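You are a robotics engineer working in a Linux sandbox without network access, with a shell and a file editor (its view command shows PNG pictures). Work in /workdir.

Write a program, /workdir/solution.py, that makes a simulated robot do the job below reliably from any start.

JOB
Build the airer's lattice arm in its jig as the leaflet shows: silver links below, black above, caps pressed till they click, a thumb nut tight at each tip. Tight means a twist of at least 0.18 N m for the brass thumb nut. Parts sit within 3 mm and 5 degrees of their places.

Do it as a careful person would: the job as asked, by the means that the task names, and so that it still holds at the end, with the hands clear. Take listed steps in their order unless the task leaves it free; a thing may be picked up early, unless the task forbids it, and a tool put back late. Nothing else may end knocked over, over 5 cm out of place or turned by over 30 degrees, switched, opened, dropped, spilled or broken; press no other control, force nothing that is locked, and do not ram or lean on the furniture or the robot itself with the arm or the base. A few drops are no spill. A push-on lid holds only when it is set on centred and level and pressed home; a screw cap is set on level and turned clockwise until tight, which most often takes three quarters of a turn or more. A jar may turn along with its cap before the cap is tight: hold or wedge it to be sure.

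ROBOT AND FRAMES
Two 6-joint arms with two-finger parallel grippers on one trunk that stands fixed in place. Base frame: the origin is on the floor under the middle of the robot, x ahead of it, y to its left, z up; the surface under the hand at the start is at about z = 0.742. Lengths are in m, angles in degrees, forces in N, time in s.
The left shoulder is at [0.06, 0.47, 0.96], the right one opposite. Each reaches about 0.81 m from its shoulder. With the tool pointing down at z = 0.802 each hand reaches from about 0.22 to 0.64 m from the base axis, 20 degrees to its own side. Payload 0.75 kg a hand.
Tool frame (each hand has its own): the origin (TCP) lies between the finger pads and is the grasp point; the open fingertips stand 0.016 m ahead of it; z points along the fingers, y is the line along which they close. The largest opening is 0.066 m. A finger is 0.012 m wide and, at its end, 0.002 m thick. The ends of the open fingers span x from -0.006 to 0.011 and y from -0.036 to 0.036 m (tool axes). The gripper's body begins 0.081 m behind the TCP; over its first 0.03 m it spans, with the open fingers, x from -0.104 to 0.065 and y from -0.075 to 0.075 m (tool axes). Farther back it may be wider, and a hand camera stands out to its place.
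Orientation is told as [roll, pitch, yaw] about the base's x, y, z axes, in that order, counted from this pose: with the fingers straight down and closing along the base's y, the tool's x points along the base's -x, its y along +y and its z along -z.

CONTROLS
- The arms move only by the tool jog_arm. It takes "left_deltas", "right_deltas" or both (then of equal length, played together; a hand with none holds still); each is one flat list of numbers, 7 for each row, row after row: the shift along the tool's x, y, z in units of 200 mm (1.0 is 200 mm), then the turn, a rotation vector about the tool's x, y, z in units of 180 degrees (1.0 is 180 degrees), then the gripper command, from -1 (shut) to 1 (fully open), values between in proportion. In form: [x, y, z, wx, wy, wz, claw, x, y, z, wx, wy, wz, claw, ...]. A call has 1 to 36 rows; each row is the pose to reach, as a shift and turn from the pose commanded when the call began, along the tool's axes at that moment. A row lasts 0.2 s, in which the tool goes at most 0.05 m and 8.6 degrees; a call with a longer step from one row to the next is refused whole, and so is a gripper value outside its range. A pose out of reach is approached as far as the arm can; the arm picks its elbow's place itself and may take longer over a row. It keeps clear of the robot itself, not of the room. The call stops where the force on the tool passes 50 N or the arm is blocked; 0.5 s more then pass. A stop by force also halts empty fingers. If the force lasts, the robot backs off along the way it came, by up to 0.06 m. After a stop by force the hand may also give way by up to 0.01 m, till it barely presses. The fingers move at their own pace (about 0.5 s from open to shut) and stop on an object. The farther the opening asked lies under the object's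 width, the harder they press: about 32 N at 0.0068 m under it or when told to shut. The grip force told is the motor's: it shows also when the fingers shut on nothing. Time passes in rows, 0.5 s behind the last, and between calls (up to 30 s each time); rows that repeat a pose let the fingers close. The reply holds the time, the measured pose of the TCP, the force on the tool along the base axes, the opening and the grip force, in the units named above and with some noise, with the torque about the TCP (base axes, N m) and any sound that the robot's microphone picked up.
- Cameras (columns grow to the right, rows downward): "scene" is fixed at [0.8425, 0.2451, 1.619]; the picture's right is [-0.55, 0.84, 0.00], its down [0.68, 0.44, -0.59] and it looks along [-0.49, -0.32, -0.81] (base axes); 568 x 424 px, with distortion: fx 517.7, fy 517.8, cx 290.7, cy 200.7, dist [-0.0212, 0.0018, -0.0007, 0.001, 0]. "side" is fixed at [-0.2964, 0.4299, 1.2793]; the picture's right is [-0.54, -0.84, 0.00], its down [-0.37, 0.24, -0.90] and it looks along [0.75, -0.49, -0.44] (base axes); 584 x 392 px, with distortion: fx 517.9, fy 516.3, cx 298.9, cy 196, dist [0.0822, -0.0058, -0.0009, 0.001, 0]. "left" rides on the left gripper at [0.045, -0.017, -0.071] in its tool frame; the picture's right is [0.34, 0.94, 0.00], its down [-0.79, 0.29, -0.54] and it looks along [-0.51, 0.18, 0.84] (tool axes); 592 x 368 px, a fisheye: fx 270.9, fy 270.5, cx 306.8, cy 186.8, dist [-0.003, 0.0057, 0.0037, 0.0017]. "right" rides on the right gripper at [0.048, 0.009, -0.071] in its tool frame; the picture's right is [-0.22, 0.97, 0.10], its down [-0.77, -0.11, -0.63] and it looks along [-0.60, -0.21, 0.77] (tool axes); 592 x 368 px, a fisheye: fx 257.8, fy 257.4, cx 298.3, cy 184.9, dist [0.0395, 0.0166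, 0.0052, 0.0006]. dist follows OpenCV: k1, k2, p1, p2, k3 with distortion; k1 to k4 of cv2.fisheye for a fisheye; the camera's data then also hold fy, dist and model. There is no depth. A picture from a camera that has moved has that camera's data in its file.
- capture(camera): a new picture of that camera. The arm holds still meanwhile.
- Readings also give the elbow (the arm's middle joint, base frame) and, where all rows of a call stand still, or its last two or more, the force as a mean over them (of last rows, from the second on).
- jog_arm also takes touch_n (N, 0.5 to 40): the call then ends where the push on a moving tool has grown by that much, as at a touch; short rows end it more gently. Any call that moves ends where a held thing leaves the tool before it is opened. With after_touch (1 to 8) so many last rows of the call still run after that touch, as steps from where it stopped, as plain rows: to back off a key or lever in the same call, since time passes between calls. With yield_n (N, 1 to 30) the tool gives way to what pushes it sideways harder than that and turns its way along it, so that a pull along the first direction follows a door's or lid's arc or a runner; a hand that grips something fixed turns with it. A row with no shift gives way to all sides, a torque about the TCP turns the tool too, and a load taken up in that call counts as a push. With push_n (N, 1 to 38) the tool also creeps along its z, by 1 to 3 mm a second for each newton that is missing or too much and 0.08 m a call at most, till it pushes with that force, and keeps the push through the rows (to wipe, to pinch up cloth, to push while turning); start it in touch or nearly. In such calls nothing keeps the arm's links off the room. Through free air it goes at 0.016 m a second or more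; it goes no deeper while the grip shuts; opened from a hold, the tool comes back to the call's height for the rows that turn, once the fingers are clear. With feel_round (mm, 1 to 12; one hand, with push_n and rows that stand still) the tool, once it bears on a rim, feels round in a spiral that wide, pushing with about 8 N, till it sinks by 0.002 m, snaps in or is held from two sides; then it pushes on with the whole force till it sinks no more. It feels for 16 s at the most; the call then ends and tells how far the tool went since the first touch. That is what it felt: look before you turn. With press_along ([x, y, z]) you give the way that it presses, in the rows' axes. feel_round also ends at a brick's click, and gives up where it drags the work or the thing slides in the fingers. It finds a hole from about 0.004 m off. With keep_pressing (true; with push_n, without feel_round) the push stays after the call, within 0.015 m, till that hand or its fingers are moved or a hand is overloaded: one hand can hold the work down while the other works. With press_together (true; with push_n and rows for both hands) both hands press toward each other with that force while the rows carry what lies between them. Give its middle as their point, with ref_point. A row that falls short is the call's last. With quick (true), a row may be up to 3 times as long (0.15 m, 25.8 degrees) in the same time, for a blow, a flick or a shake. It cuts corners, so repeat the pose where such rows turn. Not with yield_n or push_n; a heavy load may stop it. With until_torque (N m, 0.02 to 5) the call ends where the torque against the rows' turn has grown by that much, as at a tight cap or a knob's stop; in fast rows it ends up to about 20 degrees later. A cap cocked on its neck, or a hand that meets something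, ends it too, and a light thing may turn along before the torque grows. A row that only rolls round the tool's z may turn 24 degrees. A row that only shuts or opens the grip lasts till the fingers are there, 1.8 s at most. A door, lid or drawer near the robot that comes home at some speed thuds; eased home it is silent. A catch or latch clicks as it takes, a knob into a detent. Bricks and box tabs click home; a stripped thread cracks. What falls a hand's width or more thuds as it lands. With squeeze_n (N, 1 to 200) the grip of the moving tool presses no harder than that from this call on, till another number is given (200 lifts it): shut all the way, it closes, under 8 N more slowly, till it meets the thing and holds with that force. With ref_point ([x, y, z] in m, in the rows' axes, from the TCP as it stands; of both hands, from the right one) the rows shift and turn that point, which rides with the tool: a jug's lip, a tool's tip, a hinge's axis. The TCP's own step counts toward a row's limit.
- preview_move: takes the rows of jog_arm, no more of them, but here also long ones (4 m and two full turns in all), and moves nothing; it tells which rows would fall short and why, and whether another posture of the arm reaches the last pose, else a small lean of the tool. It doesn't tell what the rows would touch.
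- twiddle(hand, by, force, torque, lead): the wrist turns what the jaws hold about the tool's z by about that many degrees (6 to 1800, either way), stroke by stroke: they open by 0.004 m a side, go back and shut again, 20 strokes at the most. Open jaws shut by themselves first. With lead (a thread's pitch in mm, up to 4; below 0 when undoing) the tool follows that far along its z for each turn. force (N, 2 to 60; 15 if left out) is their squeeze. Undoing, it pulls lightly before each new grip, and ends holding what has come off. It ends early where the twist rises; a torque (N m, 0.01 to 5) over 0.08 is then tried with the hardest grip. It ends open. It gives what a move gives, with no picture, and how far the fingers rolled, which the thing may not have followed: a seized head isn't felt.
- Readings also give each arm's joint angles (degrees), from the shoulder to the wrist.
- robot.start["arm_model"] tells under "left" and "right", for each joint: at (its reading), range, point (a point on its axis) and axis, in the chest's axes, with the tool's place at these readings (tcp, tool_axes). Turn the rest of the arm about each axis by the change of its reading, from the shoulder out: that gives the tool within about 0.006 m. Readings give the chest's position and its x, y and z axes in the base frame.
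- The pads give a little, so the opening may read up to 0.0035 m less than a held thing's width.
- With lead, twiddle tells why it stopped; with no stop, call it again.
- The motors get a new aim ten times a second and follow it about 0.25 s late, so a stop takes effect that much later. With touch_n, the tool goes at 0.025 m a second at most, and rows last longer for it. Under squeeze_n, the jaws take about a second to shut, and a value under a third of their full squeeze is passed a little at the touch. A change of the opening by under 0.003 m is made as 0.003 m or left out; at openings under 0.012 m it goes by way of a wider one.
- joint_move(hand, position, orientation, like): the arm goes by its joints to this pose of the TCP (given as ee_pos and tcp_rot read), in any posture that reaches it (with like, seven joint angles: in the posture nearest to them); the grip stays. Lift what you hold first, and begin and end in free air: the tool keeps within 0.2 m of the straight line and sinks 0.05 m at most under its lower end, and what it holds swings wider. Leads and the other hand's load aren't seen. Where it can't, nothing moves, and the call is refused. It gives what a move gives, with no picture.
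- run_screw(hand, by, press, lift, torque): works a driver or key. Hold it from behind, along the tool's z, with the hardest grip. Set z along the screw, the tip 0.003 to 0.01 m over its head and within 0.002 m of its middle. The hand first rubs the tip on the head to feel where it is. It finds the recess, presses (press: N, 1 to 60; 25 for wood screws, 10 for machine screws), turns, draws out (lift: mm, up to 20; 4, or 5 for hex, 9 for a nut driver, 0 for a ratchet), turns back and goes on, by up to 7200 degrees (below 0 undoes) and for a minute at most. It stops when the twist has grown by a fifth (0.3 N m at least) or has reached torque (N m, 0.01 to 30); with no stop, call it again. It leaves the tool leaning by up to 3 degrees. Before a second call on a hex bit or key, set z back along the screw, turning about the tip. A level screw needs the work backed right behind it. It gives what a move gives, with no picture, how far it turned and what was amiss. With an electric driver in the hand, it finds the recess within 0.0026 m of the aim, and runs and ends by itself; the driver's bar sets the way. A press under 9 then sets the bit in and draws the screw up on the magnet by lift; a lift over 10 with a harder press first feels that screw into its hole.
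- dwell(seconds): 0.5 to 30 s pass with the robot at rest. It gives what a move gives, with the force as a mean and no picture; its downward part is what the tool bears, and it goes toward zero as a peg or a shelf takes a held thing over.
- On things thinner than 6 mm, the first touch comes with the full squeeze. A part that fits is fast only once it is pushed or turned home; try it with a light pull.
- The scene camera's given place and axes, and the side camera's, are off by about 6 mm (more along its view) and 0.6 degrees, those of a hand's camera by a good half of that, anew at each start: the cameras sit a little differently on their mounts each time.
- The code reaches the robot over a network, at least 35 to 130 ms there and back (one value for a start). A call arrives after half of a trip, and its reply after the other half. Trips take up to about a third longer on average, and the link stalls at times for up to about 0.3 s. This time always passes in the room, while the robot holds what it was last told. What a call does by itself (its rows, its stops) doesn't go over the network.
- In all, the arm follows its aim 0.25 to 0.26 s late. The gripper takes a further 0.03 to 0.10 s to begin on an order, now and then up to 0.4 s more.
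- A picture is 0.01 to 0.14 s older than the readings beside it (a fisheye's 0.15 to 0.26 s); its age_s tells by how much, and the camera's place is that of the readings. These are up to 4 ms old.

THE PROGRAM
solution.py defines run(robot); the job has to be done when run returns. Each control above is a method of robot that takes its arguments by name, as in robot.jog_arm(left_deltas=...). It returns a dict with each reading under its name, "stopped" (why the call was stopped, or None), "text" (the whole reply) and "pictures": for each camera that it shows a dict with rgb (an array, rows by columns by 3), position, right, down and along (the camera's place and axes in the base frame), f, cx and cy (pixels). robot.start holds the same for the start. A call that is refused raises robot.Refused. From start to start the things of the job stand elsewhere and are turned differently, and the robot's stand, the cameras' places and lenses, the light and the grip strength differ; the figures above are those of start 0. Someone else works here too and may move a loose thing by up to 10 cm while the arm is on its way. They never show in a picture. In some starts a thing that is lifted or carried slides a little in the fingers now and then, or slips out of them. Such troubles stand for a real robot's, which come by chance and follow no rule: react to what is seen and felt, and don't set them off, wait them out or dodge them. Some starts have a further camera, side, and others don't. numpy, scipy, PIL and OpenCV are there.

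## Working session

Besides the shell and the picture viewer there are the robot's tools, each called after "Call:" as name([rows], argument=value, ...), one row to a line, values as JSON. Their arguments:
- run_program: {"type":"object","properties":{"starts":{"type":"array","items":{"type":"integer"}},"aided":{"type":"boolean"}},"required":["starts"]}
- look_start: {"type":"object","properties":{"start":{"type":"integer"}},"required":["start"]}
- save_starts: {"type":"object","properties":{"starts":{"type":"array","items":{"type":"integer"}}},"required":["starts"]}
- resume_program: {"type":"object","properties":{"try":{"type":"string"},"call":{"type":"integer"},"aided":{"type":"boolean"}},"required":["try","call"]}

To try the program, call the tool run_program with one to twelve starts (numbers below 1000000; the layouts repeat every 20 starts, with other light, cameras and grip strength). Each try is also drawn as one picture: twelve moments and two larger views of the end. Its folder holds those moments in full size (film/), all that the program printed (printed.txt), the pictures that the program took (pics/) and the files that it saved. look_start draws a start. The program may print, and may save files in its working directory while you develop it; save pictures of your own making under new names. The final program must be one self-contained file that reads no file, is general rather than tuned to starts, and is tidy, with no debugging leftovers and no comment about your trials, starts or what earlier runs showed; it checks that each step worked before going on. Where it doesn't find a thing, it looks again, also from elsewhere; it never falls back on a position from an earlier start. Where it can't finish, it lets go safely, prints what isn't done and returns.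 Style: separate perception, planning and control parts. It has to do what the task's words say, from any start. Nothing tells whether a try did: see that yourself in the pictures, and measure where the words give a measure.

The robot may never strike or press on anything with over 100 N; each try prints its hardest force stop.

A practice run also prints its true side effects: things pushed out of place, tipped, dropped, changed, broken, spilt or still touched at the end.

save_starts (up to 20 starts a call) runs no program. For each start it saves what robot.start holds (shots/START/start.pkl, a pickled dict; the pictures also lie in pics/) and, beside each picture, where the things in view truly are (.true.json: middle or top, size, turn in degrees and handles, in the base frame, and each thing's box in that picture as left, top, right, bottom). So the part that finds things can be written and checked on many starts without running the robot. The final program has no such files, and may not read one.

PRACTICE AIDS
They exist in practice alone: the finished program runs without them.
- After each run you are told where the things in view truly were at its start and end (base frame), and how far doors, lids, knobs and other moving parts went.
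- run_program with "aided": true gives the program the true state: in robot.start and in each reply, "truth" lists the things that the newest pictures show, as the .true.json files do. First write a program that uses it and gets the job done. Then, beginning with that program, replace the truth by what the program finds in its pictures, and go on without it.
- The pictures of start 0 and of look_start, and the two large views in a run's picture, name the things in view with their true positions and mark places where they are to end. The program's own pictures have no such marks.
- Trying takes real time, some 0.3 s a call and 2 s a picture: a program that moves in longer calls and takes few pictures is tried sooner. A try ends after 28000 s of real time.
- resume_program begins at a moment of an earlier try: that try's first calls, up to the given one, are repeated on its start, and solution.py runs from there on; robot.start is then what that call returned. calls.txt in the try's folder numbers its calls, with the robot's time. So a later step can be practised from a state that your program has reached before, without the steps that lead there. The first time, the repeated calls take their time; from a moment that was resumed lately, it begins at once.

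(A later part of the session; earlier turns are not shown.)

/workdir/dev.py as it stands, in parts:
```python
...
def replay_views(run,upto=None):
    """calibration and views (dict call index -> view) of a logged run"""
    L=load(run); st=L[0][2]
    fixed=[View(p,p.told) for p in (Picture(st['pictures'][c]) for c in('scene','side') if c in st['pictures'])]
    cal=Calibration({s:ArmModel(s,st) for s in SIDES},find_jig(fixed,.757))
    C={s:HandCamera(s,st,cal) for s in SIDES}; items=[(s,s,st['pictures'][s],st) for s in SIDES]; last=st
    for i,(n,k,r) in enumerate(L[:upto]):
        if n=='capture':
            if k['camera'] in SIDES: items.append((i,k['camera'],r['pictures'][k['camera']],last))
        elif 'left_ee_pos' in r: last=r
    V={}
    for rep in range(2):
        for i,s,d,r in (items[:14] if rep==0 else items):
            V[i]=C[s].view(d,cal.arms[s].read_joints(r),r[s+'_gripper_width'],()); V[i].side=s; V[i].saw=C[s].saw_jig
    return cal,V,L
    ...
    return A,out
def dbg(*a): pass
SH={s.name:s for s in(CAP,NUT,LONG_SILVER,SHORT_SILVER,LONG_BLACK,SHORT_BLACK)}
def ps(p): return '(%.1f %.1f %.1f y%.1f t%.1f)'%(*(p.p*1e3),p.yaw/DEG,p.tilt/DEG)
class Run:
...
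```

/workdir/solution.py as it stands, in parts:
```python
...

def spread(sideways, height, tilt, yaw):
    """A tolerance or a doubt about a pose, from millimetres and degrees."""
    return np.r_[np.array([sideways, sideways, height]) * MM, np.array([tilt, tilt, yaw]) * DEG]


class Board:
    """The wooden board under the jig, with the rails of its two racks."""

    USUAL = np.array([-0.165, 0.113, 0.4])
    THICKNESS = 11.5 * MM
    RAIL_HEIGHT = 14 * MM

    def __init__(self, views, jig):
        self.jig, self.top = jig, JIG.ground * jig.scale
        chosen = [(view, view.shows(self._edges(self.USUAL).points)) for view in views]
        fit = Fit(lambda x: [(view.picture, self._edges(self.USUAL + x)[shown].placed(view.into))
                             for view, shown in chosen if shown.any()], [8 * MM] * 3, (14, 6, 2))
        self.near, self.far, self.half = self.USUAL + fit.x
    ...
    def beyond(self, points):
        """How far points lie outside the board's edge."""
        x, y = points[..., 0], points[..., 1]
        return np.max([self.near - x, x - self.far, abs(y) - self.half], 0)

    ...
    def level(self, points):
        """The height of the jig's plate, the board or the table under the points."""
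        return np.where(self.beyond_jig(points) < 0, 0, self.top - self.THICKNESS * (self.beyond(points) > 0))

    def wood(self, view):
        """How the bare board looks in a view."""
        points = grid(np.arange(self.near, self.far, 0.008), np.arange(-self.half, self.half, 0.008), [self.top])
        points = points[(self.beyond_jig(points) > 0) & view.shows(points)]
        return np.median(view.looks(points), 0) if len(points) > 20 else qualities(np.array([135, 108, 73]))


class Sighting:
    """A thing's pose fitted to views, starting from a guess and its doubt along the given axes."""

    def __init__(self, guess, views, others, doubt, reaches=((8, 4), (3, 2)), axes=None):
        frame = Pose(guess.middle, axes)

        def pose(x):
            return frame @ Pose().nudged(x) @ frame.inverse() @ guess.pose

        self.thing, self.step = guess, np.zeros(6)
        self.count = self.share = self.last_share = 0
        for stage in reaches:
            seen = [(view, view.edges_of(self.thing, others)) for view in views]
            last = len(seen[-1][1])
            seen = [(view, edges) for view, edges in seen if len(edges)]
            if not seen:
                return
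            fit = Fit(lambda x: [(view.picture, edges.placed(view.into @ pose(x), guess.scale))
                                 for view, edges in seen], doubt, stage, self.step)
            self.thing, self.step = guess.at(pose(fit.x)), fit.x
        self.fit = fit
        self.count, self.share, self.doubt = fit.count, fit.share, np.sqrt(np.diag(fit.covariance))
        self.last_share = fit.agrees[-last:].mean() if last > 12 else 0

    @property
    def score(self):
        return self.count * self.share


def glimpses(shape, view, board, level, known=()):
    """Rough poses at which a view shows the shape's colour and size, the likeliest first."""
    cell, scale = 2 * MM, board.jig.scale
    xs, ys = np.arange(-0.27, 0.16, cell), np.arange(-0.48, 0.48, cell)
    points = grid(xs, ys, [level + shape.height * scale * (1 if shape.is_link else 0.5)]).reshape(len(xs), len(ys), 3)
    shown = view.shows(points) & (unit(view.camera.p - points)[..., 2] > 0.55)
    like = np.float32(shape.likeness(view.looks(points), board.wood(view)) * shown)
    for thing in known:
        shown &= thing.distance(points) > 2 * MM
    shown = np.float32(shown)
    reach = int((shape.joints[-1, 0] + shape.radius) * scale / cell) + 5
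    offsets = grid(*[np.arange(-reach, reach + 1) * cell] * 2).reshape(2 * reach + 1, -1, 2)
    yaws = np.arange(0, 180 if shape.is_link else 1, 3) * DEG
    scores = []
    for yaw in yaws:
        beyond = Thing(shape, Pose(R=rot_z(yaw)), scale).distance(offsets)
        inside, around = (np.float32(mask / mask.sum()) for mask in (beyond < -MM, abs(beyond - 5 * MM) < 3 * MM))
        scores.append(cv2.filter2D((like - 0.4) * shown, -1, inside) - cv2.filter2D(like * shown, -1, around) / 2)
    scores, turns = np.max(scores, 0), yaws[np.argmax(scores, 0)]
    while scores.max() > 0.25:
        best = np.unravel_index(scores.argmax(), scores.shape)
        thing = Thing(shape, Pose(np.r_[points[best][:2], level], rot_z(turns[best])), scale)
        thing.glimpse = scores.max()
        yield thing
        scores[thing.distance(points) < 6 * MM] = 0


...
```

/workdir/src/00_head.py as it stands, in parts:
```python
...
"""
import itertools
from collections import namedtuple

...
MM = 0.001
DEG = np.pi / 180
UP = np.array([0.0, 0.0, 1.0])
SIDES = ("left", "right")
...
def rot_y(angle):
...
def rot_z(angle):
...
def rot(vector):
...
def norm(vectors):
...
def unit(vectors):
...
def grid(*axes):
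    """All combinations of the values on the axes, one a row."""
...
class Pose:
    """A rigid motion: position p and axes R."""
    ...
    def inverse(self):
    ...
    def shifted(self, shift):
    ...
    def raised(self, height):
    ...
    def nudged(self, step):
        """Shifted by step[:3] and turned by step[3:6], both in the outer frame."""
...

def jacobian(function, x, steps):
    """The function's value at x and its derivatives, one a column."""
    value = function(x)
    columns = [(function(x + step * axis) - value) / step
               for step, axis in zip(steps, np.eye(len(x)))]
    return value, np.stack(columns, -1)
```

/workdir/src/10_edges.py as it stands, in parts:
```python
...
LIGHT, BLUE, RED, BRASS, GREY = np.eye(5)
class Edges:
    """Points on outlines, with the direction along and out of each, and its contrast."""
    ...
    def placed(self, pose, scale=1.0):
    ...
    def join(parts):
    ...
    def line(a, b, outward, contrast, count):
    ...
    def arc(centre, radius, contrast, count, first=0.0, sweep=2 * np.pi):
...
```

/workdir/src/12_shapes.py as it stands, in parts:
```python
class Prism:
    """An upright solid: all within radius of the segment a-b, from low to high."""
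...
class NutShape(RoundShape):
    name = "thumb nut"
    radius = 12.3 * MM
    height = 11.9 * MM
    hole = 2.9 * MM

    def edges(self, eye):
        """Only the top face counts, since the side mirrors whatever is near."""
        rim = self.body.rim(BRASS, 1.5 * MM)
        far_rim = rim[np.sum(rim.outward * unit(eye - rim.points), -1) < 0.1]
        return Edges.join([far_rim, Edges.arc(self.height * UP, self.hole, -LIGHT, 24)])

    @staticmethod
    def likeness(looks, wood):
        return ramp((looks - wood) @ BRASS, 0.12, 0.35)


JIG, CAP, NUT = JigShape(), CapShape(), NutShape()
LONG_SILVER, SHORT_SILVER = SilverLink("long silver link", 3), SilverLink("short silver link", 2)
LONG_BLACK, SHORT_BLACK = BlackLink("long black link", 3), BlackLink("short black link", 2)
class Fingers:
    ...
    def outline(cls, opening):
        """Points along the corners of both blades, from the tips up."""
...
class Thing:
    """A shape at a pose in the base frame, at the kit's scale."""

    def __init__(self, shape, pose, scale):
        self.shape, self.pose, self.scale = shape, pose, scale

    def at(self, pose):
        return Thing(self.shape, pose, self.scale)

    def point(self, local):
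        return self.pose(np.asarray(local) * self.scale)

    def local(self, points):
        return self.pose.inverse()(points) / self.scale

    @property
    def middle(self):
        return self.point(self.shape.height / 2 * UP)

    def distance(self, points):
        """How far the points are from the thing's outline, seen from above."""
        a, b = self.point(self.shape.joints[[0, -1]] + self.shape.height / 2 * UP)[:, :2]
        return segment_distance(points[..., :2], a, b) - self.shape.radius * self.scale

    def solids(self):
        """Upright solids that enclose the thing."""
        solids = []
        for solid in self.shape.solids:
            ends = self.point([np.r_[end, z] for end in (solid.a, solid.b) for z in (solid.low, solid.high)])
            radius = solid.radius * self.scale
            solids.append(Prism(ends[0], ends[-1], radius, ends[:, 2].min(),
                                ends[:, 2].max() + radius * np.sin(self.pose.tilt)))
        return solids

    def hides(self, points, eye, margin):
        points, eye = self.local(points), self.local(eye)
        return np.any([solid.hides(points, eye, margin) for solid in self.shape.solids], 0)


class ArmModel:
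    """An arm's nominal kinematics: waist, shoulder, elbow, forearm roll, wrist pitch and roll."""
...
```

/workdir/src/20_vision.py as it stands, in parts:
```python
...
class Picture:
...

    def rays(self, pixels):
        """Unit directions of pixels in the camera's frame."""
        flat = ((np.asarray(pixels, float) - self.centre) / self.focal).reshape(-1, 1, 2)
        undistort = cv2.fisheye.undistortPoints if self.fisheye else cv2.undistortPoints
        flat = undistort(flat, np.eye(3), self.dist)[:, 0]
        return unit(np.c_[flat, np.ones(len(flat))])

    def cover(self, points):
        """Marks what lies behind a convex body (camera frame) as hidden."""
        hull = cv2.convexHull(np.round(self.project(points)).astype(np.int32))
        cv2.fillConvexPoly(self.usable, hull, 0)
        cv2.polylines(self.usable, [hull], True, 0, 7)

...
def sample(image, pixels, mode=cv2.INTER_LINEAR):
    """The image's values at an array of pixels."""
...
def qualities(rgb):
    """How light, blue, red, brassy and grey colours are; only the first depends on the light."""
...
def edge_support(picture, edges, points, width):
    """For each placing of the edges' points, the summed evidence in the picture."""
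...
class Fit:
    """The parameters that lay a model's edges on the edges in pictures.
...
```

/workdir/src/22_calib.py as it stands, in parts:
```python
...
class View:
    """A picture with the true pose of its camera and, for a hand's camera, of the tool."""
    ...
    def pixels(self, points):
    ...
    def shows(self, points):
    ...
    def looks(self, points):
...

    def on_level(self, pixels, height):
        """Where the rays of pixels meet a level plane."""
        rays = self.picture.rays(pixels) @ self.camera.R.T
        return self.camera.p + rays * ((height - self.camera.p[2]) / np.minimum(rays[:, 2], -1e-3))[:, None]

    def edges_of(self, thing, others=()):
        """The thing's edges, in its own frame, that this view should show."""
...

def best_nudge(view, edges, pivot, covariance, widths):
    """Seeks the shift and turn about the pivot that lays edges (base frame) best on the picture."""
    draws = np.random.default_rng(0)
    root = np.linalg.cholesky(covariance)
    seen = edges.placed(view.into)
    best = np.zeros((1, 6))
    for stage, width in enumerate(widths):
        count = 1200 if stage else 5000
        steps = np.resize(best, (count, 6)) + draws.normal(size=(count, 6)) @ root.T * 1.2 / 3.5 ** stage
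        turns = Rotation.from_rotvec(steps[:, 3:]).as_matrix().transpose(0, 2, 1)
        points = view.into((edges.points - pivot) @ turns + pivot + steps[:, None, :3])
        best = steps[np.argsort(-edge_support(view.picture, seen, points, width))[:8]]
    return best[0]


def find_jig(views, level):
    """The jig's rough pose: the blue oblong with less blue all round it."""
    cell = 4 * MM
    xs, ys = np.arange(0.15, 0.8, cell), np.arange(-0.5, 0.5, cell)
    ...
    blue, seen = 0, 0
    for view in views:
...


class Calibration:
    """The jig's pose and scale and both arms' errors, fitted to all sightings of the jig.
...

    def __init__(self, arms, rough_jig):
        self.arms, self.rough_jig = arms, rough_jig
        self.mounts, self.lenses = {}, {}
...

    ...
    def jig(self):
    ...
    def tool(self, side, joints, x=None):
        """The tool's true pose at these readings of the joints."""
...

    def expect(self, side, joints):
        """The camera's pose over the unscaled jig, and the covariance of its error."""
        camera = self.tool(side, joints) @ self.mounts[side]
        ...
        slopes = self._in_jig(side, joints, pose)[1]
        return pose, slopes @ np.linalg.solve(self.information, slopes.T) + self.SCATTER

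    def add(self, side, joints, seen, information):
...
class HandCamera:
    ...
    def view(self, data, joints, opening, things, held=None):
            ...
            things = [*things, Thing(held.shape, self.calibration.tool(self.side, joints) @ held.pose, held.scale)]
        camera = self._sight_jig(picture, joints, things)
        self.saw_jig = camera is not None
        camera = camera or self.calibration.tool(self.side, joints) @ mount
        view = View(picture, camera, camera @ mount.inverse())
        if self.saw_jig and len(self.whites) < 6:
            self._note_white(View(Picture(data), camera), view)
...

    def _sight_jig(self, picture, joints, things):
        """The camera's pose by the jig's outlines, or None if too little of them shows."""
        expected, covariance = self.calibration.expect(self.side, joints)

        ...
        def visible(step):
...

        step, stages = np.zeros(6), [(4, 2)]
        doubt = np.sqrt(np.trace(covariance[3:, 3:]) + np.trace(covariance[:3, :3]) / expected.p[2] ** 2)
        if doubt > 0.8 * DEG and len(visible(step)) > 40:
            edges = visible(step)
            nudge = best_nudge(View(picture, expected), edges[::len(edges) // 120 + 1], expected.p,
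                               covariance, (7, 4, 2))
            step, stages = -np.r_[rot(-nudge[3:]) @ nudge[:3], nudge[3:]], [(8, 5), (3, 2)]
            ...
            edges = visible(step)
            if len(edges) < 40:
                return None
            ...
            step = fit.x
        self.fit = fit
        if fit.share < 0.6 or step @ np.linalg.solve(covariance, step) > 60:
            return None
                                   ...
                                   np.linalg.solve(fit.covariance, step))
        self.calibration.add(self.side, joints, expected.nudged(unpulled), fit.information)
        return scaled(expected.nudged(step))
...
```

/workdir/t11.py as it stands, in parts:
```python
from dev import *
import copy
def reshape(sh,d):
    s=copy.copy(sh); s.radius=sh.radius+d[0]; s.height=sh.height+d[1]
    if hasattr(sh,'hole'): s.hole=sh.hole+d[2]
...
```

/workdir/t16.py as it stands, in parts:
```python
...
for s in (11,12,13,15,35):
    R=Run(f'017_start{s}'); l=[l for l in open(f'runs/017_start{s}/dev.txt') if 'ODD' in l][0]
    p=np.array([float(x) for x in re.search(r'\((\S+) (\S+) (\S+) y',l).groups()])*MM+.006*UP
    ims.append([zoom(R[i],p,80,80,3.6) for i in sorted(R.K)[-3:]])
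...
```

View /workdir/v/a.png

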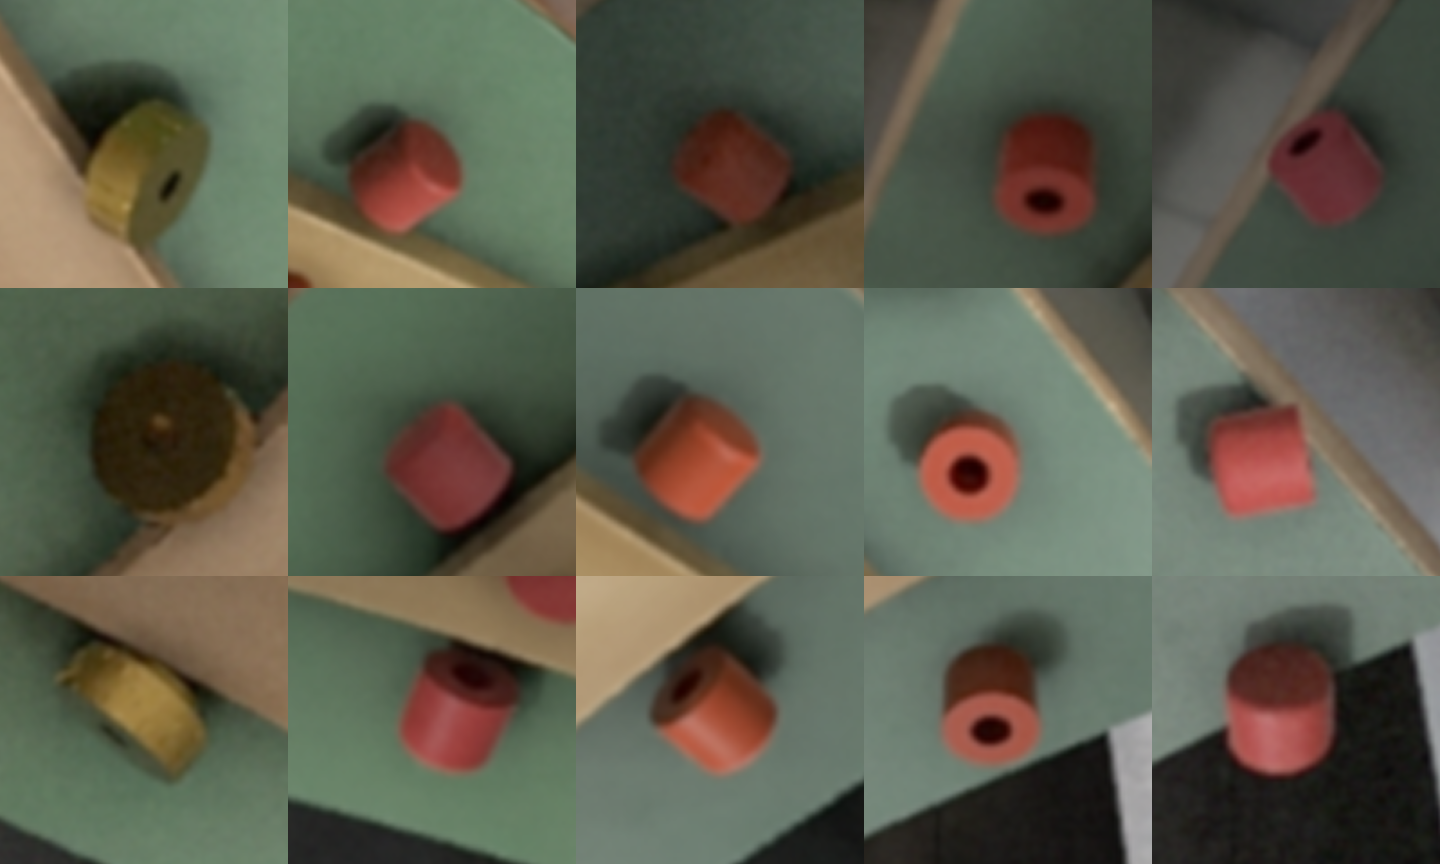

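```bash
cd /workdir && cp -r src src_v1 && python - <<'E'
def sub(p,*pairs):
    s=open(p).read()
    for a,b in zip(pairs[::2],pairs[1::2]):
        assert s.count(a)==1,(p,a,s.count(a))
        s=s.replace(a,b)
    open(p,'w').write(s)
open('ed.py','w').write('''def sub(p,*pairs):
    s=open(p).read()
    for a,b in zip(pairs[::2],pairs[1::2]):
        assert s.count(a)==1,(p,a,s.count(a))
        s=s.replace(a,b)
    open(p,'w').write(s)
''')
sub('src/00_head.py','import itertools\n','import copy\nimport itertools\n',
'''def jacobian(''','''def spread(sideways, height, tilt, yaw):
    """A tolerance or a doubt about a pose, from millimetres and degrees."""
    return np.r_[np.array([sideways, sideways, height]) * MM, np.array([tilt, tilt, yaw]) * DEG]


def seek(score, points, pivot, covariance):
    """The shift and turn about the pivot that give the points the best score, in three ever finer stages."""
    draws, root = np.random.default_rng(0), np.linalg.cholesky(covariance)
    best = np.zeros((1, 6))
    for stage, count in enumerate((5000, 1200, 1200)):
        steps = np.resize(best, (count, 6)) + draws.normal(size=(count, 6)) @ root.T * 1.2 / 3.5 ** stage
        turns = Rotation.from_rotvec(steps[:, 3:]).as_matrix().transpose(0, 2, 1)
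        best = steps[np.argsort(-score((points - pivot) @ turns + pivot + steps[:, None, :3], stage))[:8]]
    return best[0]


def jacobian(''')
s=open('src/22_calib.py').read()
i,j=s.index('def best_nudge'),s.index('def find_jig')
s=s[:i]+'''def best_nudge(view, edges, pivot, covariance):
    """The shift and turn about the pivot that lay the edges best on the picture."""
    seen = edges.placed(view.into)
    return seek(lambda points, stage: edge_support(view.picture, seen, view.into(points), (7, 4, 2)[stage]),
                edges.points, pivot, covariance)


'''+s[j:]
open('src/22_calib.py','w').write(s)
sub('src/22_calib.py',
'''expected.p,
                               covariance, (7, 4, 2))''','expected.p, covariance)',
'''    def on_level(self, pixels, height):
        """Where the rays of pixels meet a level plane."""
        rays = self.picture.rays(pixels) @ self.camera.R.T
        return self.camera.p + rays * ((height - self.camera.p[2]) / np.minimum(rays[:, 2], -1e-3))[:, None]
''','''    def without(self, things):
        """A copy of the view in which the things count as hidden."""
        picture = copy.copy(self.picture)
        picture.usable = picture.usable.copy()
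        for thing in things:
            for solid in thing.shape.solids:
                rim = solid.rim(GREY, 4 * MM).points
                corners = thing.point(np.r_[rim, rim - (solid.high - solid.low) * UP])
                if self.shows(corners).any():
                    picture.cover(self.into(corners), margin=1)
        return View(picture, self.camera, self.tool)
''',
'''    def __init__(self, arms, rough_jig):
        self.arms, self.rough_jig = arms, rough_jig''','''    def __init__(self, arms):
        self.arms, self.rough_jig = arms, Pose()''',
'''    def expect(self, side, joints):
        """The camera's pose over the unscaled jig, and the covariance of its error."""''',
'''    def _covariance(self, slide):
        """The parameters' covariance if the jig may have slid about that far on the table."""
        covariance = np.linalg.inv(self.information)
        covariance[:4, :4] += np.diag(np.array([slide, slide, 0, slide / JIG.half[1]]) ** 2)
        return covariance

    def loosen(self, slide):
        self.information = np.linalg.inv(self._covariance(slide))
        self.pull = self.information @ self.x

    def expect(self, side, joints, slide):
        """The camera's pose over the unscaled jig, and the covariance of its error."""''',
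'slopes @ np.linalg.solve(self.information, slopes.T) + self.SCATTER','slopes @ self._covariance(slide) @ slopes.T + self.SCATTER',
'''        camera = self._sight_jig(picture, joints, things)
        self.saw_jig = camera is not None
        camera = camera or self.calibration.tool(self.side, joints) @ mount
        view = View(picture, camera, camera @ mount.inverse())
        if self.saw_jig and len(self.whites) < 6:''','''        sighted = self._sight_jig(picture, joints, things, 0) or self._sight_jig(picture, joints, things, 6 * MM)
        self.saw_jig = sighted is not None  # dbg
        camera = sighted or self.calibration.tool(self.side, joints) @ mount
        view = View(picture, camera, camera @ mount.inverse())
        if sighted and len(self.whites) < 6:''',
'''    def _sight_jig(self, picture, joints, things):''','''    def _sight_jig(self, picture, joints, things, slide):''',
'self.calibration.expect(self.side, joints)','self.calibration.expect(self.side, joints, slide)',
'''        step, stages = np.zeros(6), [(4, 2)]
''','''        step, stages = np.zeros(6), [(4, 2)]
        least_count, least_share = (90, 0.8) if slide else (40, 0.6)
''',
'len(visible(step)) > 40:','len(visible(step)) > least_count:','if len(edges) < 40:','if len(edges) < least_count:',
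'        self.fit = fit\n','        self.fit = fit  # dbg\n','fit.share < 0.6 or','fit.share < least_share or',
'''        self.calibration.add(self.side, joints, expected''','''        if slide:
            dbg('JIG SLID', step[:3] * 1e3, step[3:] / DEG)
            self.calibration.loosen(slide)
        self.calibration.add(self.side, joints, expected''')
s=open('src/20_vision.py').read()
i,j=s.index('    def rays('),s.index('    def cover(')
s=s[:i]+s[j:]
s=s.replace('def cover(self, points):','def cover(self, points, margin=3):').replace('[hull], True, 0, 7)','[hull], True, 0, 2 * margin + 1)').replace('as hidden."""','as hidden, with a margin in pixels."""')
open('src/20_vision.py','w').write(s)
sub('src/12_shapes.py',
'''    radius = 12.3 * MM''','''    radius = 12.35 * MM''',
'''        """Only the top face counts, since the side mirrors whatever is near."""
        rim = self.body.rim(BRASS, 1.5 * MM)
        far_rim = rim[np.sum(rim.outward * unit(eye - rim.points), -1) < 0.1]
        return Edges.join([far_rim, Edges.arc(self.height * UP, self.hole, -LIGHT, 24)])
''','''        """Only the face counts, since the side mirrors whatever is near."""
        face = self.height * UP * (eye[2] > self.height / 2)
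        rim = Edges.arc(face, self.radius, BRASS, 54)
        far_rim = rim[np.sum(rim.outward * unit(eye - rim.points), -1) < 0.1]
        return Edges.join([far_rim, Edges.arc(face, self.hole, -LIGHT, 24)])
''',
'''    """A shape at a pose in the base frame, at the kit's scale."""

    def __init__(self, shape, pose, scale):
        self.shape, self.pose, self.scale = shape, pose, scale

    def at(self, pose):
        return Thing(self.shape, pose, self.scale)
''','''    """A shape at a pose, at the kit's scale, and the views that showed it there."""

    def __init__(self, shape, pose, scale, views=()):
        self.shape, self.pose, self.scale, self.views = shape, pose, scale, list(views)

    def at(self, pose):
        return Thing(self.shape, pose, self.scale, self.views)

    def turned(self, turn):
        """The thing turned about its middle, by a turn that is given in the outer frame."""
        return self.at(Pose(self.middle, turn) @ self.pose.shifted(-self.middle))

    def alikes(self):
        """The thing in all poses that make no difference to it."""
        return [self.at(self.pose @ Pose(R=rot_z(turn))) for turn in self.shape.symmetries]
''',
'''    def distance(self, points):''','''    @property
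    def joints(self):
        return self.point(self.shape.joints)

    @property
    def width(self):
        return 2 * self.shape.radius * self.scale

    @property
    def bottom(self):
        """The height of the thing's lowest point."""
        ends = self.point([joint + z * UP for joint in self.shape.joints for z in (self.shape.foot, self.shape.height)])
        return ends[:, 2].min() - self.width / 2 * np.sin(self.pose.tilt)

    def core(self):
        """Points that are spread through the thing, a little inside its outline."""
        rim = self.shape.body.rim(GREY, (7 if self.shape.is_link else 4) * MM)
        return self.point(rim.points - 0.3 * self.shape.radius * rim.outward - self.shape.height / 2 * UP)

    def distance(self, points):''')
E
cat > src/24_things.py <<'E'
# =============================================================================
# Perception: the board and the things on it
# =============================================================================

class Board:
    """The wooden board under the jig, with the rails of its two racks."""

    USUAL = np.array([-0.165, 0.113, 0.4])
    THICKNESS = 11.8 * MM
    RAIL_HEIGHT = 14 * MM

    def __init__(self, views, jig):
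        self.jig, self.top = jig, JIG.ground * jig.scale
        self.table, self.rack = self.top - self.THICKNESS, self.top + self.RAIL_HEIGHT
        chosen = [(view, view.shows(self._edges(self.USUAL).points)) for view in views]
        fit = Fit(lambda x: [(view.picture, self._edges(self.USUAL + x)[shown].placed(view.into))
                             for view, shown in chosen if shown.any()], [8 * MM] * 3, (14, 6, 2))
        self.near, self.far, self.half = self.USUAL + fit.x
        self.rails = [Prism((0.85 * self.near, y), (0.36 * self.far, y), 3 * MM, self.top, self.rack)
                      for y in self.half * np.array([-0.816, -0.713, 0.713, 0.816])]

    def _edges(self, sizes):
        near, far, half = sizes
        corners = np.c_[[far, near, near, far, far], [half, half, -half, -half, half], [self.top] * 5]
        return Edges.join([Edges.line(a, b, np.cross(unit(b - a), UP), -BLUE, 40)
                           for a, b in zip(corners, corners[1:])])

    def beyond(self, points):
        """How far points lie outside the board's edge."""
        x, y = points[..., 0], points[..., 1]
        return np.max([self.near - x, x - self.far, abs(y) - self.half], 0)

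    def beyond_jig(self, points):
        return np.max(abs(points[..., :2]) - JIG.half[:2] * self.jig.scale, -1)

    def level(self, points):
        """The height of the jig's plate, the board or the table under the points."""
        return np.select([self.beyond_jig(points) < 0, self.beyond(points) < 0], [0.0, self.top], self.table)

    def wood(self, view):
        """How the bare board looks in a view."""
        points = grid(np.arange(self.near, self.far, 0.008), np.arange(-self.half, self.half, 0.008), [self.top])
        points = points[(self.beyond_jig(points) > 0) & view.shows(points)]
        return np.median(view.looks(points), 0) if len(points) > 20 else qualities(np.array([135, 108, 73]))

    def likeness(self, shape, view):
        """A picture of how much the view's colours are the shape's; hidden parts are undecided."""
        like = shape.likeness(qualities(view.picture.rgb), self.wood(view))
        return np.float32(np.where(view.picture.usable, like, UNDECIDED))


UNDECIDED = 0.4


class Sighting:
    """A thing's pose fitted to views, starting from a guess and its doubt along the given axes."""

    def __init__(self, guess, views, others, doubt, reaches=((8, 4), (3, 2)), axes=None):
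        frame = Pose(guess.middle, axes)

        def pose(x):
            return frame @ Pose().nudged(x) @ frame.inverse() @ guess.pose

        self.thing, self.step = guess, np.zeros(6)
        self.count, self.share, self.last_share = 0, 0, 1
        for stage in reaches:
            seen = [(view, view.edges_of(self.thing, others)) for view in views]
            last = len(seen[-1][1])
            seen = [(view, edges) for view, edges in seen if len(edges)]
            if not seen:
                return
            fit = Fit(lambda x: [(view.picture, edges.placed(view.into @ pose(x), guess.scale))
                                 for view, edges in seen], doubt, stage, self.step)
            self.thing, self.step = Thing(guess.shape, pose(fit.x), guess.scale, [view for view, _ in seen]), fit.x
        self.count, self.share = fit.count, fit.share
        if last > 12:
            self.last_share = fit.agrees[-last:].mean()

    @property
    def score(self):
        return self.count * self.share ** 2


def glimpses(shape, view, board, level):
    """Rough poses at which a view shows the shape's colour and size, the likeliest first."""
    cell, scale = 2 * MM, board.jig.scale
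    xs, ys = np.arange(-0.26, 0.14, cell), np.arange(-0.48, 0.48, cell)
    points = grid(xs, ys, [level + shape.height * scale / 2]).reshape(len(xs), len(ys), 3)
    like = sample(board.likeness(shape, view), view.pixels(points)) - UNDECIDED
    like *= unit(view.camera.p - points)[..., 2] > 0.55
    reach = int((shape.joints[-1, 0] + shape.radius) * scale / cell) + 5
    offsets = grid(*[np.arange(-reach, reach + 1) * cell] * 2).reshape(2 * reach + 1, -1, 2)
    yaws = np.arange(0, 180 if shape.is_link else 1, 3) * DEG
    scores = []
    for yaw in yaws:
        beyond = Thing(shape, Pose(R=rot_z(yaw)), scale).distance(offsets)
        inside, around = (np.float32(mask / mask.sum()) for mask in (beyond < -MM, abs(beyond - 5 * MM) < 3 * MM))
        scores.append(cv2.filter2D(like, -1, inside) - cv2.filter2D(np.maximum(like, 0), -1, around) * 0.8)
    scores, turns = np.max(scores, 0), yaws[np.argmax(scores, 0)]
    while scores.max() > 0.2:
        best = np.unravel_index(scores.argmax(), scores.shape)
        thing = Thing(shape, Pose(np.r_[points[best][:2], level], rot_z(turns[best])), scale, [view])
        thing.glimpse = scores.max()  # dbg
        yield thing
        scores[thing.distance(points) < 6 * MM] = 0


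def along_sight(thing, level):
    """The thing on another level, where it looks the same in its first view."""
    ray = thing.middle - thing.views[0].camera.p
    return thing.at(thing.pose.shifted(ray * (level - thing.pose.p[2]) / ray[2]))


def on_its_colour(guess, views, board):
    """The thing moved, mainly along the first view's sight, to where all views show its colour."""
    maps = [cv2.GaussianBlur(board.likeness(guess.shape, view), (0, 0), 2) for view in views]
    covariance = np.diag(spread(3, 3, 7 if guess.shape.is_link else 0.1, 3) ** 2)
    ray = unit(guess.middle - views[0].camera.p)
    covariance[:3, :3] += np.outer(ray, ray) * (15 * MM) ** 2
    step = seek(lambda points, _: sum(sample(like, view.pixels(points)).sum(-1) for like, view in zip(maps, views)),
                guess.core(), guess.middle, covariance)
    moved = guess.at(guess.pose.shifted(step[:3])).turned(rot(step[3:]))
    unrolled = rot_z(moved.pose.yaw) @ rot_y(-np.arcsin(moved.pose.R[2, 0]) * guess.shape.is_link)
    return moved.turned(unrolled @ moved.pose.R.T)


def stud_evidence(link, view):
    """How much brassier the top of the stud is than that of the pin."""
    tops = link.point([np.r_[pin.a, pin.high - depth * MM] for pin in link.shape.pins for depth in (1, 3, 5)])
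    pin, stud = (view.looks(tops) @ BRASS).reshape(2, 3).mean(1)
    return (stud - pin) * view.shows(tops).all()


def bore_evidence(cap, view):
    """Positive if the end that faces the camera is the cap's foot and has a bore, or its top and has none."""
    facing = unit(view.camera.p - cap.middle) @ cap.pose.R[:, 2]
    centre = cap.shape.height * UP * (facing > 0)
    inner, ring = (cap.point(Edges.arc(centre, radius * MM, LIGHT, 12).points) for radius in (1, 4.8))
    darkness = np.median(view.looks(ring) @ LIGHT) - np.min(view.looks(inner) @ LIGHT)
    return -facing * np.clip(darkness - 0.3, -0.3, 0.3) * (abs(facing) > 0.25 and view.shows(inner).all())


def right_way_round(thing):
    """The thing turned end over end if its views tell so."""
    if thing.shape.has_stud and sum(stud_evidence(thing, view) for view in thing.views) < 0:
        return thing.turned(rot(np.pi * thing.pose.R[:, 2]))
    if (thing.shape is CAP and sum(bore_evidence(thing, view) for view in thing.views) < 0
            or thing.shape is NUT and thing.pose.tilt > 90 * DEG):
        return thing.turned(rot(np.pi * thing.pose.R[:, 1]))
    return thing


class Bench:
    """What is known of the kit: which things lie loose, and which sit in the arm."""

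    KIT = {LONG_SILVER: 2, SHORT_SILVER: 2, LONG_BLACK: 2, SHORT_BLACK: 2, CAP: 8, NUT: 2}

    def __init__(self, board):
        self.board, self.loose, self.fitted = board, [], []

    @property
    def things(self):
        return self.loose + self.fitted

    def others(self, thing):
        return [other for other in self.things if other is not thing]

    def missing(self, shape):
        return self.KIT[shape] - sum(thing.shape is shape for thing in self.things)

    def forget(self, thing):
        self.loose, self.fitted = ([other for other in group if other is not thing]
                                   for group in (self.loose, self.fitted))

    def leads(self, shape, view):
        """Where a view shows the shape's colour apart from the known things."""
        return glimpses(shape, view.without(self.things), self.board,
                        self.board.rack if shape.is_link else self.board.top)

    def colour_share(self, thing, view):
        """How much of the thing's colour a view shows in its place."""
        like = self.board.likeness(thing.shape, view.without(self.others(thing)))
        return sample(like, view.pixels(thing.core())).mean()

    def note_level_things(self, shape, views):
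        """Notes the things that the first view shows lying level on the rack, the board or the table."""
        for lead in itertools.islice(self.leads(shape, views[0]), self.missing(shape)):
            guesses = [lead] if shape.is_link else [
                guess for guess in (lead, along_sight(lead, self.board.table))
                if abs(self.board.level(guess.middle + grid([-3 * MM, 3 * MM], [0], [0])) - guess.bottom).min() < MM]
            sightings = [Sighting(guess, views, self.things, spread(4, 1 if shape.is_link else 0.4, 0.1, 4))
                         for guess in guesses]
            best = max(sightings, key=lambda sighting: sighting.score, default=None)
            dbg('lead', shape.name, ps(lead.pose), round(lead.glimpse, 2), [(s.count, round(s.share, 2), len(s.thing.views), ps(s.thing.pose)) for s in sightings])
            if best and best.share > 0.78 and best.count > 15 and self.colour_share(best.thing, views[0]) > 0.6:
                self.loose.append(right_way_round(best.thing))

    def identify(self, guess, views):
        """The thing near the guess, however it lies, from close views; None if it isn't there."""
        shape, known = guess.shape, self.things
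        rough = on_its_colour(guess, [view.without(known) for view in views], self.board)
        if shape.is_link:
            sightings = [Sighting(start, views, known, spread(2, 3, 3, 2) * [1, 1, 1, 3, 1, 1], axes=start.pose.R)
                         for start in (guess, rough)]
        else:
            turns = grid([0], [0]), grid(np.arange(0, 360, 40), [50]), grid(np.arange(0, 180, 30), [90])
            sightings = [Sighting(rough.turned(rot_z(azimuth) @ rot_y(tilt)), views, known, spread(2, 2, 12, 12),
                                  ((5, 3), (3,), (2,))) for azimuth, tilt in np.concatenate(turns) * DEG]
        best = max(sightings, key=lambda sighting: sighting.score)
        level = self._levelled(best.thing, views)
        dbg('identify', shape.name, [(s.count, round(s.share, 2), ps(s.thing.pose)) for s in (sightings[0], best, level)])
        best = level if level.score > 0.85 * best.score else best
        if best.share < 0.6 or best.count < 30 or np.mean([self.colour_share(best.thing, v) for v in views]) < 0.45:
            return None
        return right_way_round(best.thing)

    def _levelled(self, thing, views):
        """A sighting of the thing as lying level, and on the ground if that is near."""
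        level = thing.turned(rot_z(thing.pose.yaw) @ thing.pose.R.T)
        drop = level.bottom - self.board.level(level.middle)
        grounded = abs(drop) < 3 * MM
        return Sighting(level.at(level.pose.raised(-drop * grounded)), views, self.things,
                        spread(1, 0.4 if grounded else 2, 0.1, 1), ((3, 2),))

    def confirm(self, thing, view):
        """Whether a new view shows the thing where it was; if so, its pose is made finer."""
        sighting = Sighting(thing, thing.views + [view], self.others(thing), spread(1, 0.3, 0.2, 1), ((4, 2), (2,)))
        dbg('confirm', thing.shape.name, sighting.count, round(sighting.share, 2), round(sighting.last_share, 2), sighting.step[:3] * 1e3, sighting.step[3:] / DEG)
        if sighting.last_share < 0.6 or sighting.share < 0.65 or right_way_round(sighting.thing) is not sighting.thing:
            return False
        thing.pose, thing.views = sighting.thing.pose, sighting.thing.views
        return True

    def review(self, view):
        """Forgets the things that a view should show and doesn't."""
        for thing in self.things:
            in_view = unit(view.camera.p - thing.middle)[2] > 0.55 and view.shows(thing.core()).any()
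            if in_view and self.colour_share(thing, view) < 0.2:
                dbg('GONE', thing.shape.name, ps(thing.pose), thing in self.fitted)
                self.forget(thing)


E
python - <<'E'
from ed import sub
sub('dev.py',"cal=Calibration({s:ArmModel(s,st) for s in SIDES},find_jig(fixed,.757))","cal=Calibration({s:ArmModel(s,st) for s in SIDES}); cal.rough_jig=find_jig(fixed,.757)","def dbg(*a): pass","VERBOSE=[]\ndef dbg(*a):\n    if VERBOSE: print(*a)")
E
cat > t19.py <<'E'
from dev import *
import re,time
for s in (11,12,13,15,35):
    R=Run(f'017_start{s}'); l=[l for l in open(f'runs/017_start{s}/dev.txt') if 'ODD' in l][0]; print('\n==',s,l[l.index("'yaw"):].strip())
    K=sorted(R.K); V=[R[i] for i in K]; sc=V[-1].things[0].scale; L,Rr=V[:6],V[6:12]
    B=Bench(Board(L[3:5]+Rr[3:5],Thing(JIG,Pose(),sc))); t0=time.time()
    for sh,vs in((LONG_SILVER,[L[4],L[5]]),(SHORT_SILVER,[L[4],L[5]]),(LONG_BLACK,[Rr[4],Rr[5]]),(SHORT_BLACK,[Rr[4],Rr[5]]),(CAP,[L[3],Rr[3],L[4],Rr[4]]),(CAP,[Rr[3],L[3],L[4],Rr[4]]),(NUT,[L[3],L[4]]),(NUT,[Rr[3],Rr[4]])): B.note_level_things(sh,vs)
    print({sh.name:B.missing(sh) for sh in B.KIT},round(time.time()-t0,1),[round(t.pose.tilt/DEG) for t in B.loose if t.shape is CAP])
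    print('stud',[[round(stud_evidence(t,v),2) for v in t.views] for t in B.loose if t.shape.has_stud],'bore',[round(sum(bore_evidence(t,v) for v in t.views),2) for t in B.loose if t.shape is CAP])
    p=np.array([float(x) for x in re.search(r'\((\S+) (\S+) (\S+) y',l).groups()])*MM; sh=CAP if 'cap' in l else NUT
    for t in B.loose:
        if norm(t.middle-p)<.02: print('accepted odd',ps(t.pose),B.confirm(t,V[-2])); B.forget(t)
    print('leads',[(ps(g.pose),round(g.glimpse,2)) for v in (L[3],Rr[3]) for g in B.leads(sh,v)])
    vs=[V[-2],V[-1],V[-3]]; g=min(B.leads(sh,vs[0]),key=lambda g:norm(g.middle-p)); VERBOSE.append(1); t0=time.time()
    t=B.identify(g,vs); VERBOSE.clear(); print(round(g.glimpse,2),t and ((t.middle-sh.height/2*UP)*1e3,t.pose.R[:,2],t.pose.tilt/DEG,[round(bore_evidence(t,v),2) for v in vs]),round(time.time()-t0,1))
E
python t19.py 2>&1 | sed 's/np.float[0-9]*//g'
```

```text
== 11 'yaw': 148.0, 'tilt': 50, 'foot_top_z': [0.742, 0.769]} (-171.6 199.0 -14.8 y0.0 t0.0)
{'long silver link': 0, 'short silver link': 1, 'long black link': 0, 'short black link': 0, 'cap': 1, 'thumb nut': 1} 3.2 [0, 0, 0, 0, 0, 0, 0]
stud [[(1.2), (1.1)]] bore [(0.79), (0.72), (0.76), (0.48), (0.78), (0.91), (0.75)]
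leads [('(-170.0 198.0 -6.6 y0.0 t0.0)', (0.55)), ('(-168.0 194.0 -6.6 y0.0 t0.0)', (0.4))]
identify thumb nut [(46, (0.38), '(-168.0 201.9 -12.9 y0.3 t16.8)'), (54, (0.54), '(-164.2 200.5 -10.1 y159.9 t50.7)'), (36, (0.31), '(-169.8 203.0 -12.3 y159.9 t0.0)')]
0.59 None 0.6

== 12 'yaw': 94.0, 'tilt': 87, 'foot_top_z': [0.739, 0.76]} (-181.6 66.5 -18.8 y0.0 t0.0)
{'long silver link': 0, 'short silver link': 0, 'long black link': 0, 'short black link': 0, 'cap': 1, 'thumb nut': 0} 3.3 [0, 0, 0, 0, 0, 0, 0]
stud [[(0.41), (1.01)], [(1.02), (0.0)]] bore [(0.56), (0.56), (0.52), (0.56), (0.54), (0.49), (0.3)]
leads [('(-176.0 64.0 -7.6 y0.0 t0.0)', (0.6))]
identify cap [(60, (0.5), '(-175.5 64.0 -16.9 y0.7 t6.8)'), (98, (0.77), '(-169.1 64.3 -10.2 y0.6 t90.5)'), (43, (0.36), '(-175.9 64.2 -18.9 y0.6 t0.0)')]
0.59 (array([-175.76,   64.51,  -16.34]), array([-1.  ,  0.03, -0.01]), (90.53559405565397), [(0.07), (0.17), (0.09)]) 0.7

== 13 'yaw': -97.0, 'tilt': 88, 'foot_top_z': [0.737, 0.757]} (-183.8 -160.8 -18.7 y0.0 t0.0)
{'long silver link': 0, 'short silver link': 0, 'long black link': 0, 'short black link': 0, 'cap': 2, 'thumb nut': 0} 3.3 [0, 0, 0, 0, 0, 0]
stud [[(1.08), (1.36)], [(1.25), (-0.0)]] bore [(0.51), (0.67), (0.48), (0.73), (0.54), (0.69)]
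leads [('(-154.0 10.0 -7.1 y0.0 t0.0)', (0.58)), ('(-180.0 -156.0 -7.1 y0.0 t0.0)', (0.56)), ('(-154.0 12.0 -7.1 y0.0 t0.0)', (0.54))]
identify cap [(63, (0.52), '(-180.8 -160.5 -17.2 y3.7 t17.4)'), (96, (0.77), '(-173.4 -161.9 -11.2 y-138.5 t87.3)'), (43, (0.36), '(-180.1 -161.2 -18.1 y-138.5 t0.0)')]
0.51 (array([-179.63, -161.81,  -17.03]), array([-1.  ,  0.02,  0.05]), (87.34321228679978), [(0.06), (0.14), (0.09)]) 0.7

== 15 'yaw': -69.0, 'tilt': 180, 'foot_top_z': [0.731, 0.745]} (-196.6 -156.2 -19.4 y0.0 t0.0)
{'long silver link': 0, 'short silver link': 0, 'long black link': 0, 'short black link': 0, 'cap': 1, 'thumb nut': 0} 3.4 [0, 0, 0, 0, 0, 0, 180]
stud [[(0.97), (1.25)], [(-0.0), (-0.0)]] bore [(0.53), (0.78), (0.9), (0.74), (0.51), (0.76), (0.28)]
accepted odd (-189.1 -157.8 -6.1 y180.0 t180.0) True
leads [('(-170.0 22.0 -7.6 y0.0 t0.0)', (0.59)), ('(-188.0 -154.0 -7.6 y0.0 t0.0)', (0.6)), ('(-170.0 18.0 -7.6 y0.0 t0.0)', (0.53))]
identify cap [(92, (0.77), '(-189.4 -156.5 -17.4 y4.0 t3.6)'), (92, (0.77), '(-189.4 -156.5 -17.4 y4.0 t3.6)'), (85, (0.71), '(-189.2 -156.7 -17.7 y4.0 t0.0)')]
0.6 (array([-189.03, -156.76,  -16.86]), array([-0.05,  0.04, -1.  ]), (176.42734949236495), [(0.28), (0.23), (0.19)]) 0.7

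== 35 'yaw': -128.0, 'tilt': 87, 'foot_top_z': [0.728, 0.75]} (-213.5 -144.6 -18.3 y0.0 t0.0)
{'long silver link': 0, 'short silver link': 0, 'long black link': 0, 'short black link': 0, 'cap': 2, 'thumb nut': 0} 3.4 [0, 0, 0, 0, 0, 0]
stud [[(0.7), (0.91)], [(-0.0), (-0.0)]] bore [(0.51), (0.53), (0.76), (0.56), (0.73), (0.51)]
leads [('(-168.0 22.0 -7.6 y0.0 t0.0)', (0.6)), ('(-206.0 -142.0 -7.6 y0.0 t0.0)', (0.6)), ('(-168.0 18.0 -7.6 y0.0 t0.0)', (0.59))]
identify cap [(76, (0.61), '(-207.2 -144.6 -17.0 y-8.7 t0.1)'), (104, (0.83), '(-201.6 -148.0 -10.8 y87.1 t85.7)'), (70, (0.57), '(-207.3 -144.6 -17.8 y87.1 t0.0)')]
0.59 (array([-207.35, -144.83,  -16.45]), array([ 0.87, -0.48, -0.07]), (94.26844714445764), [(-0.0), (0.15), (0.17)]) 0.7
```

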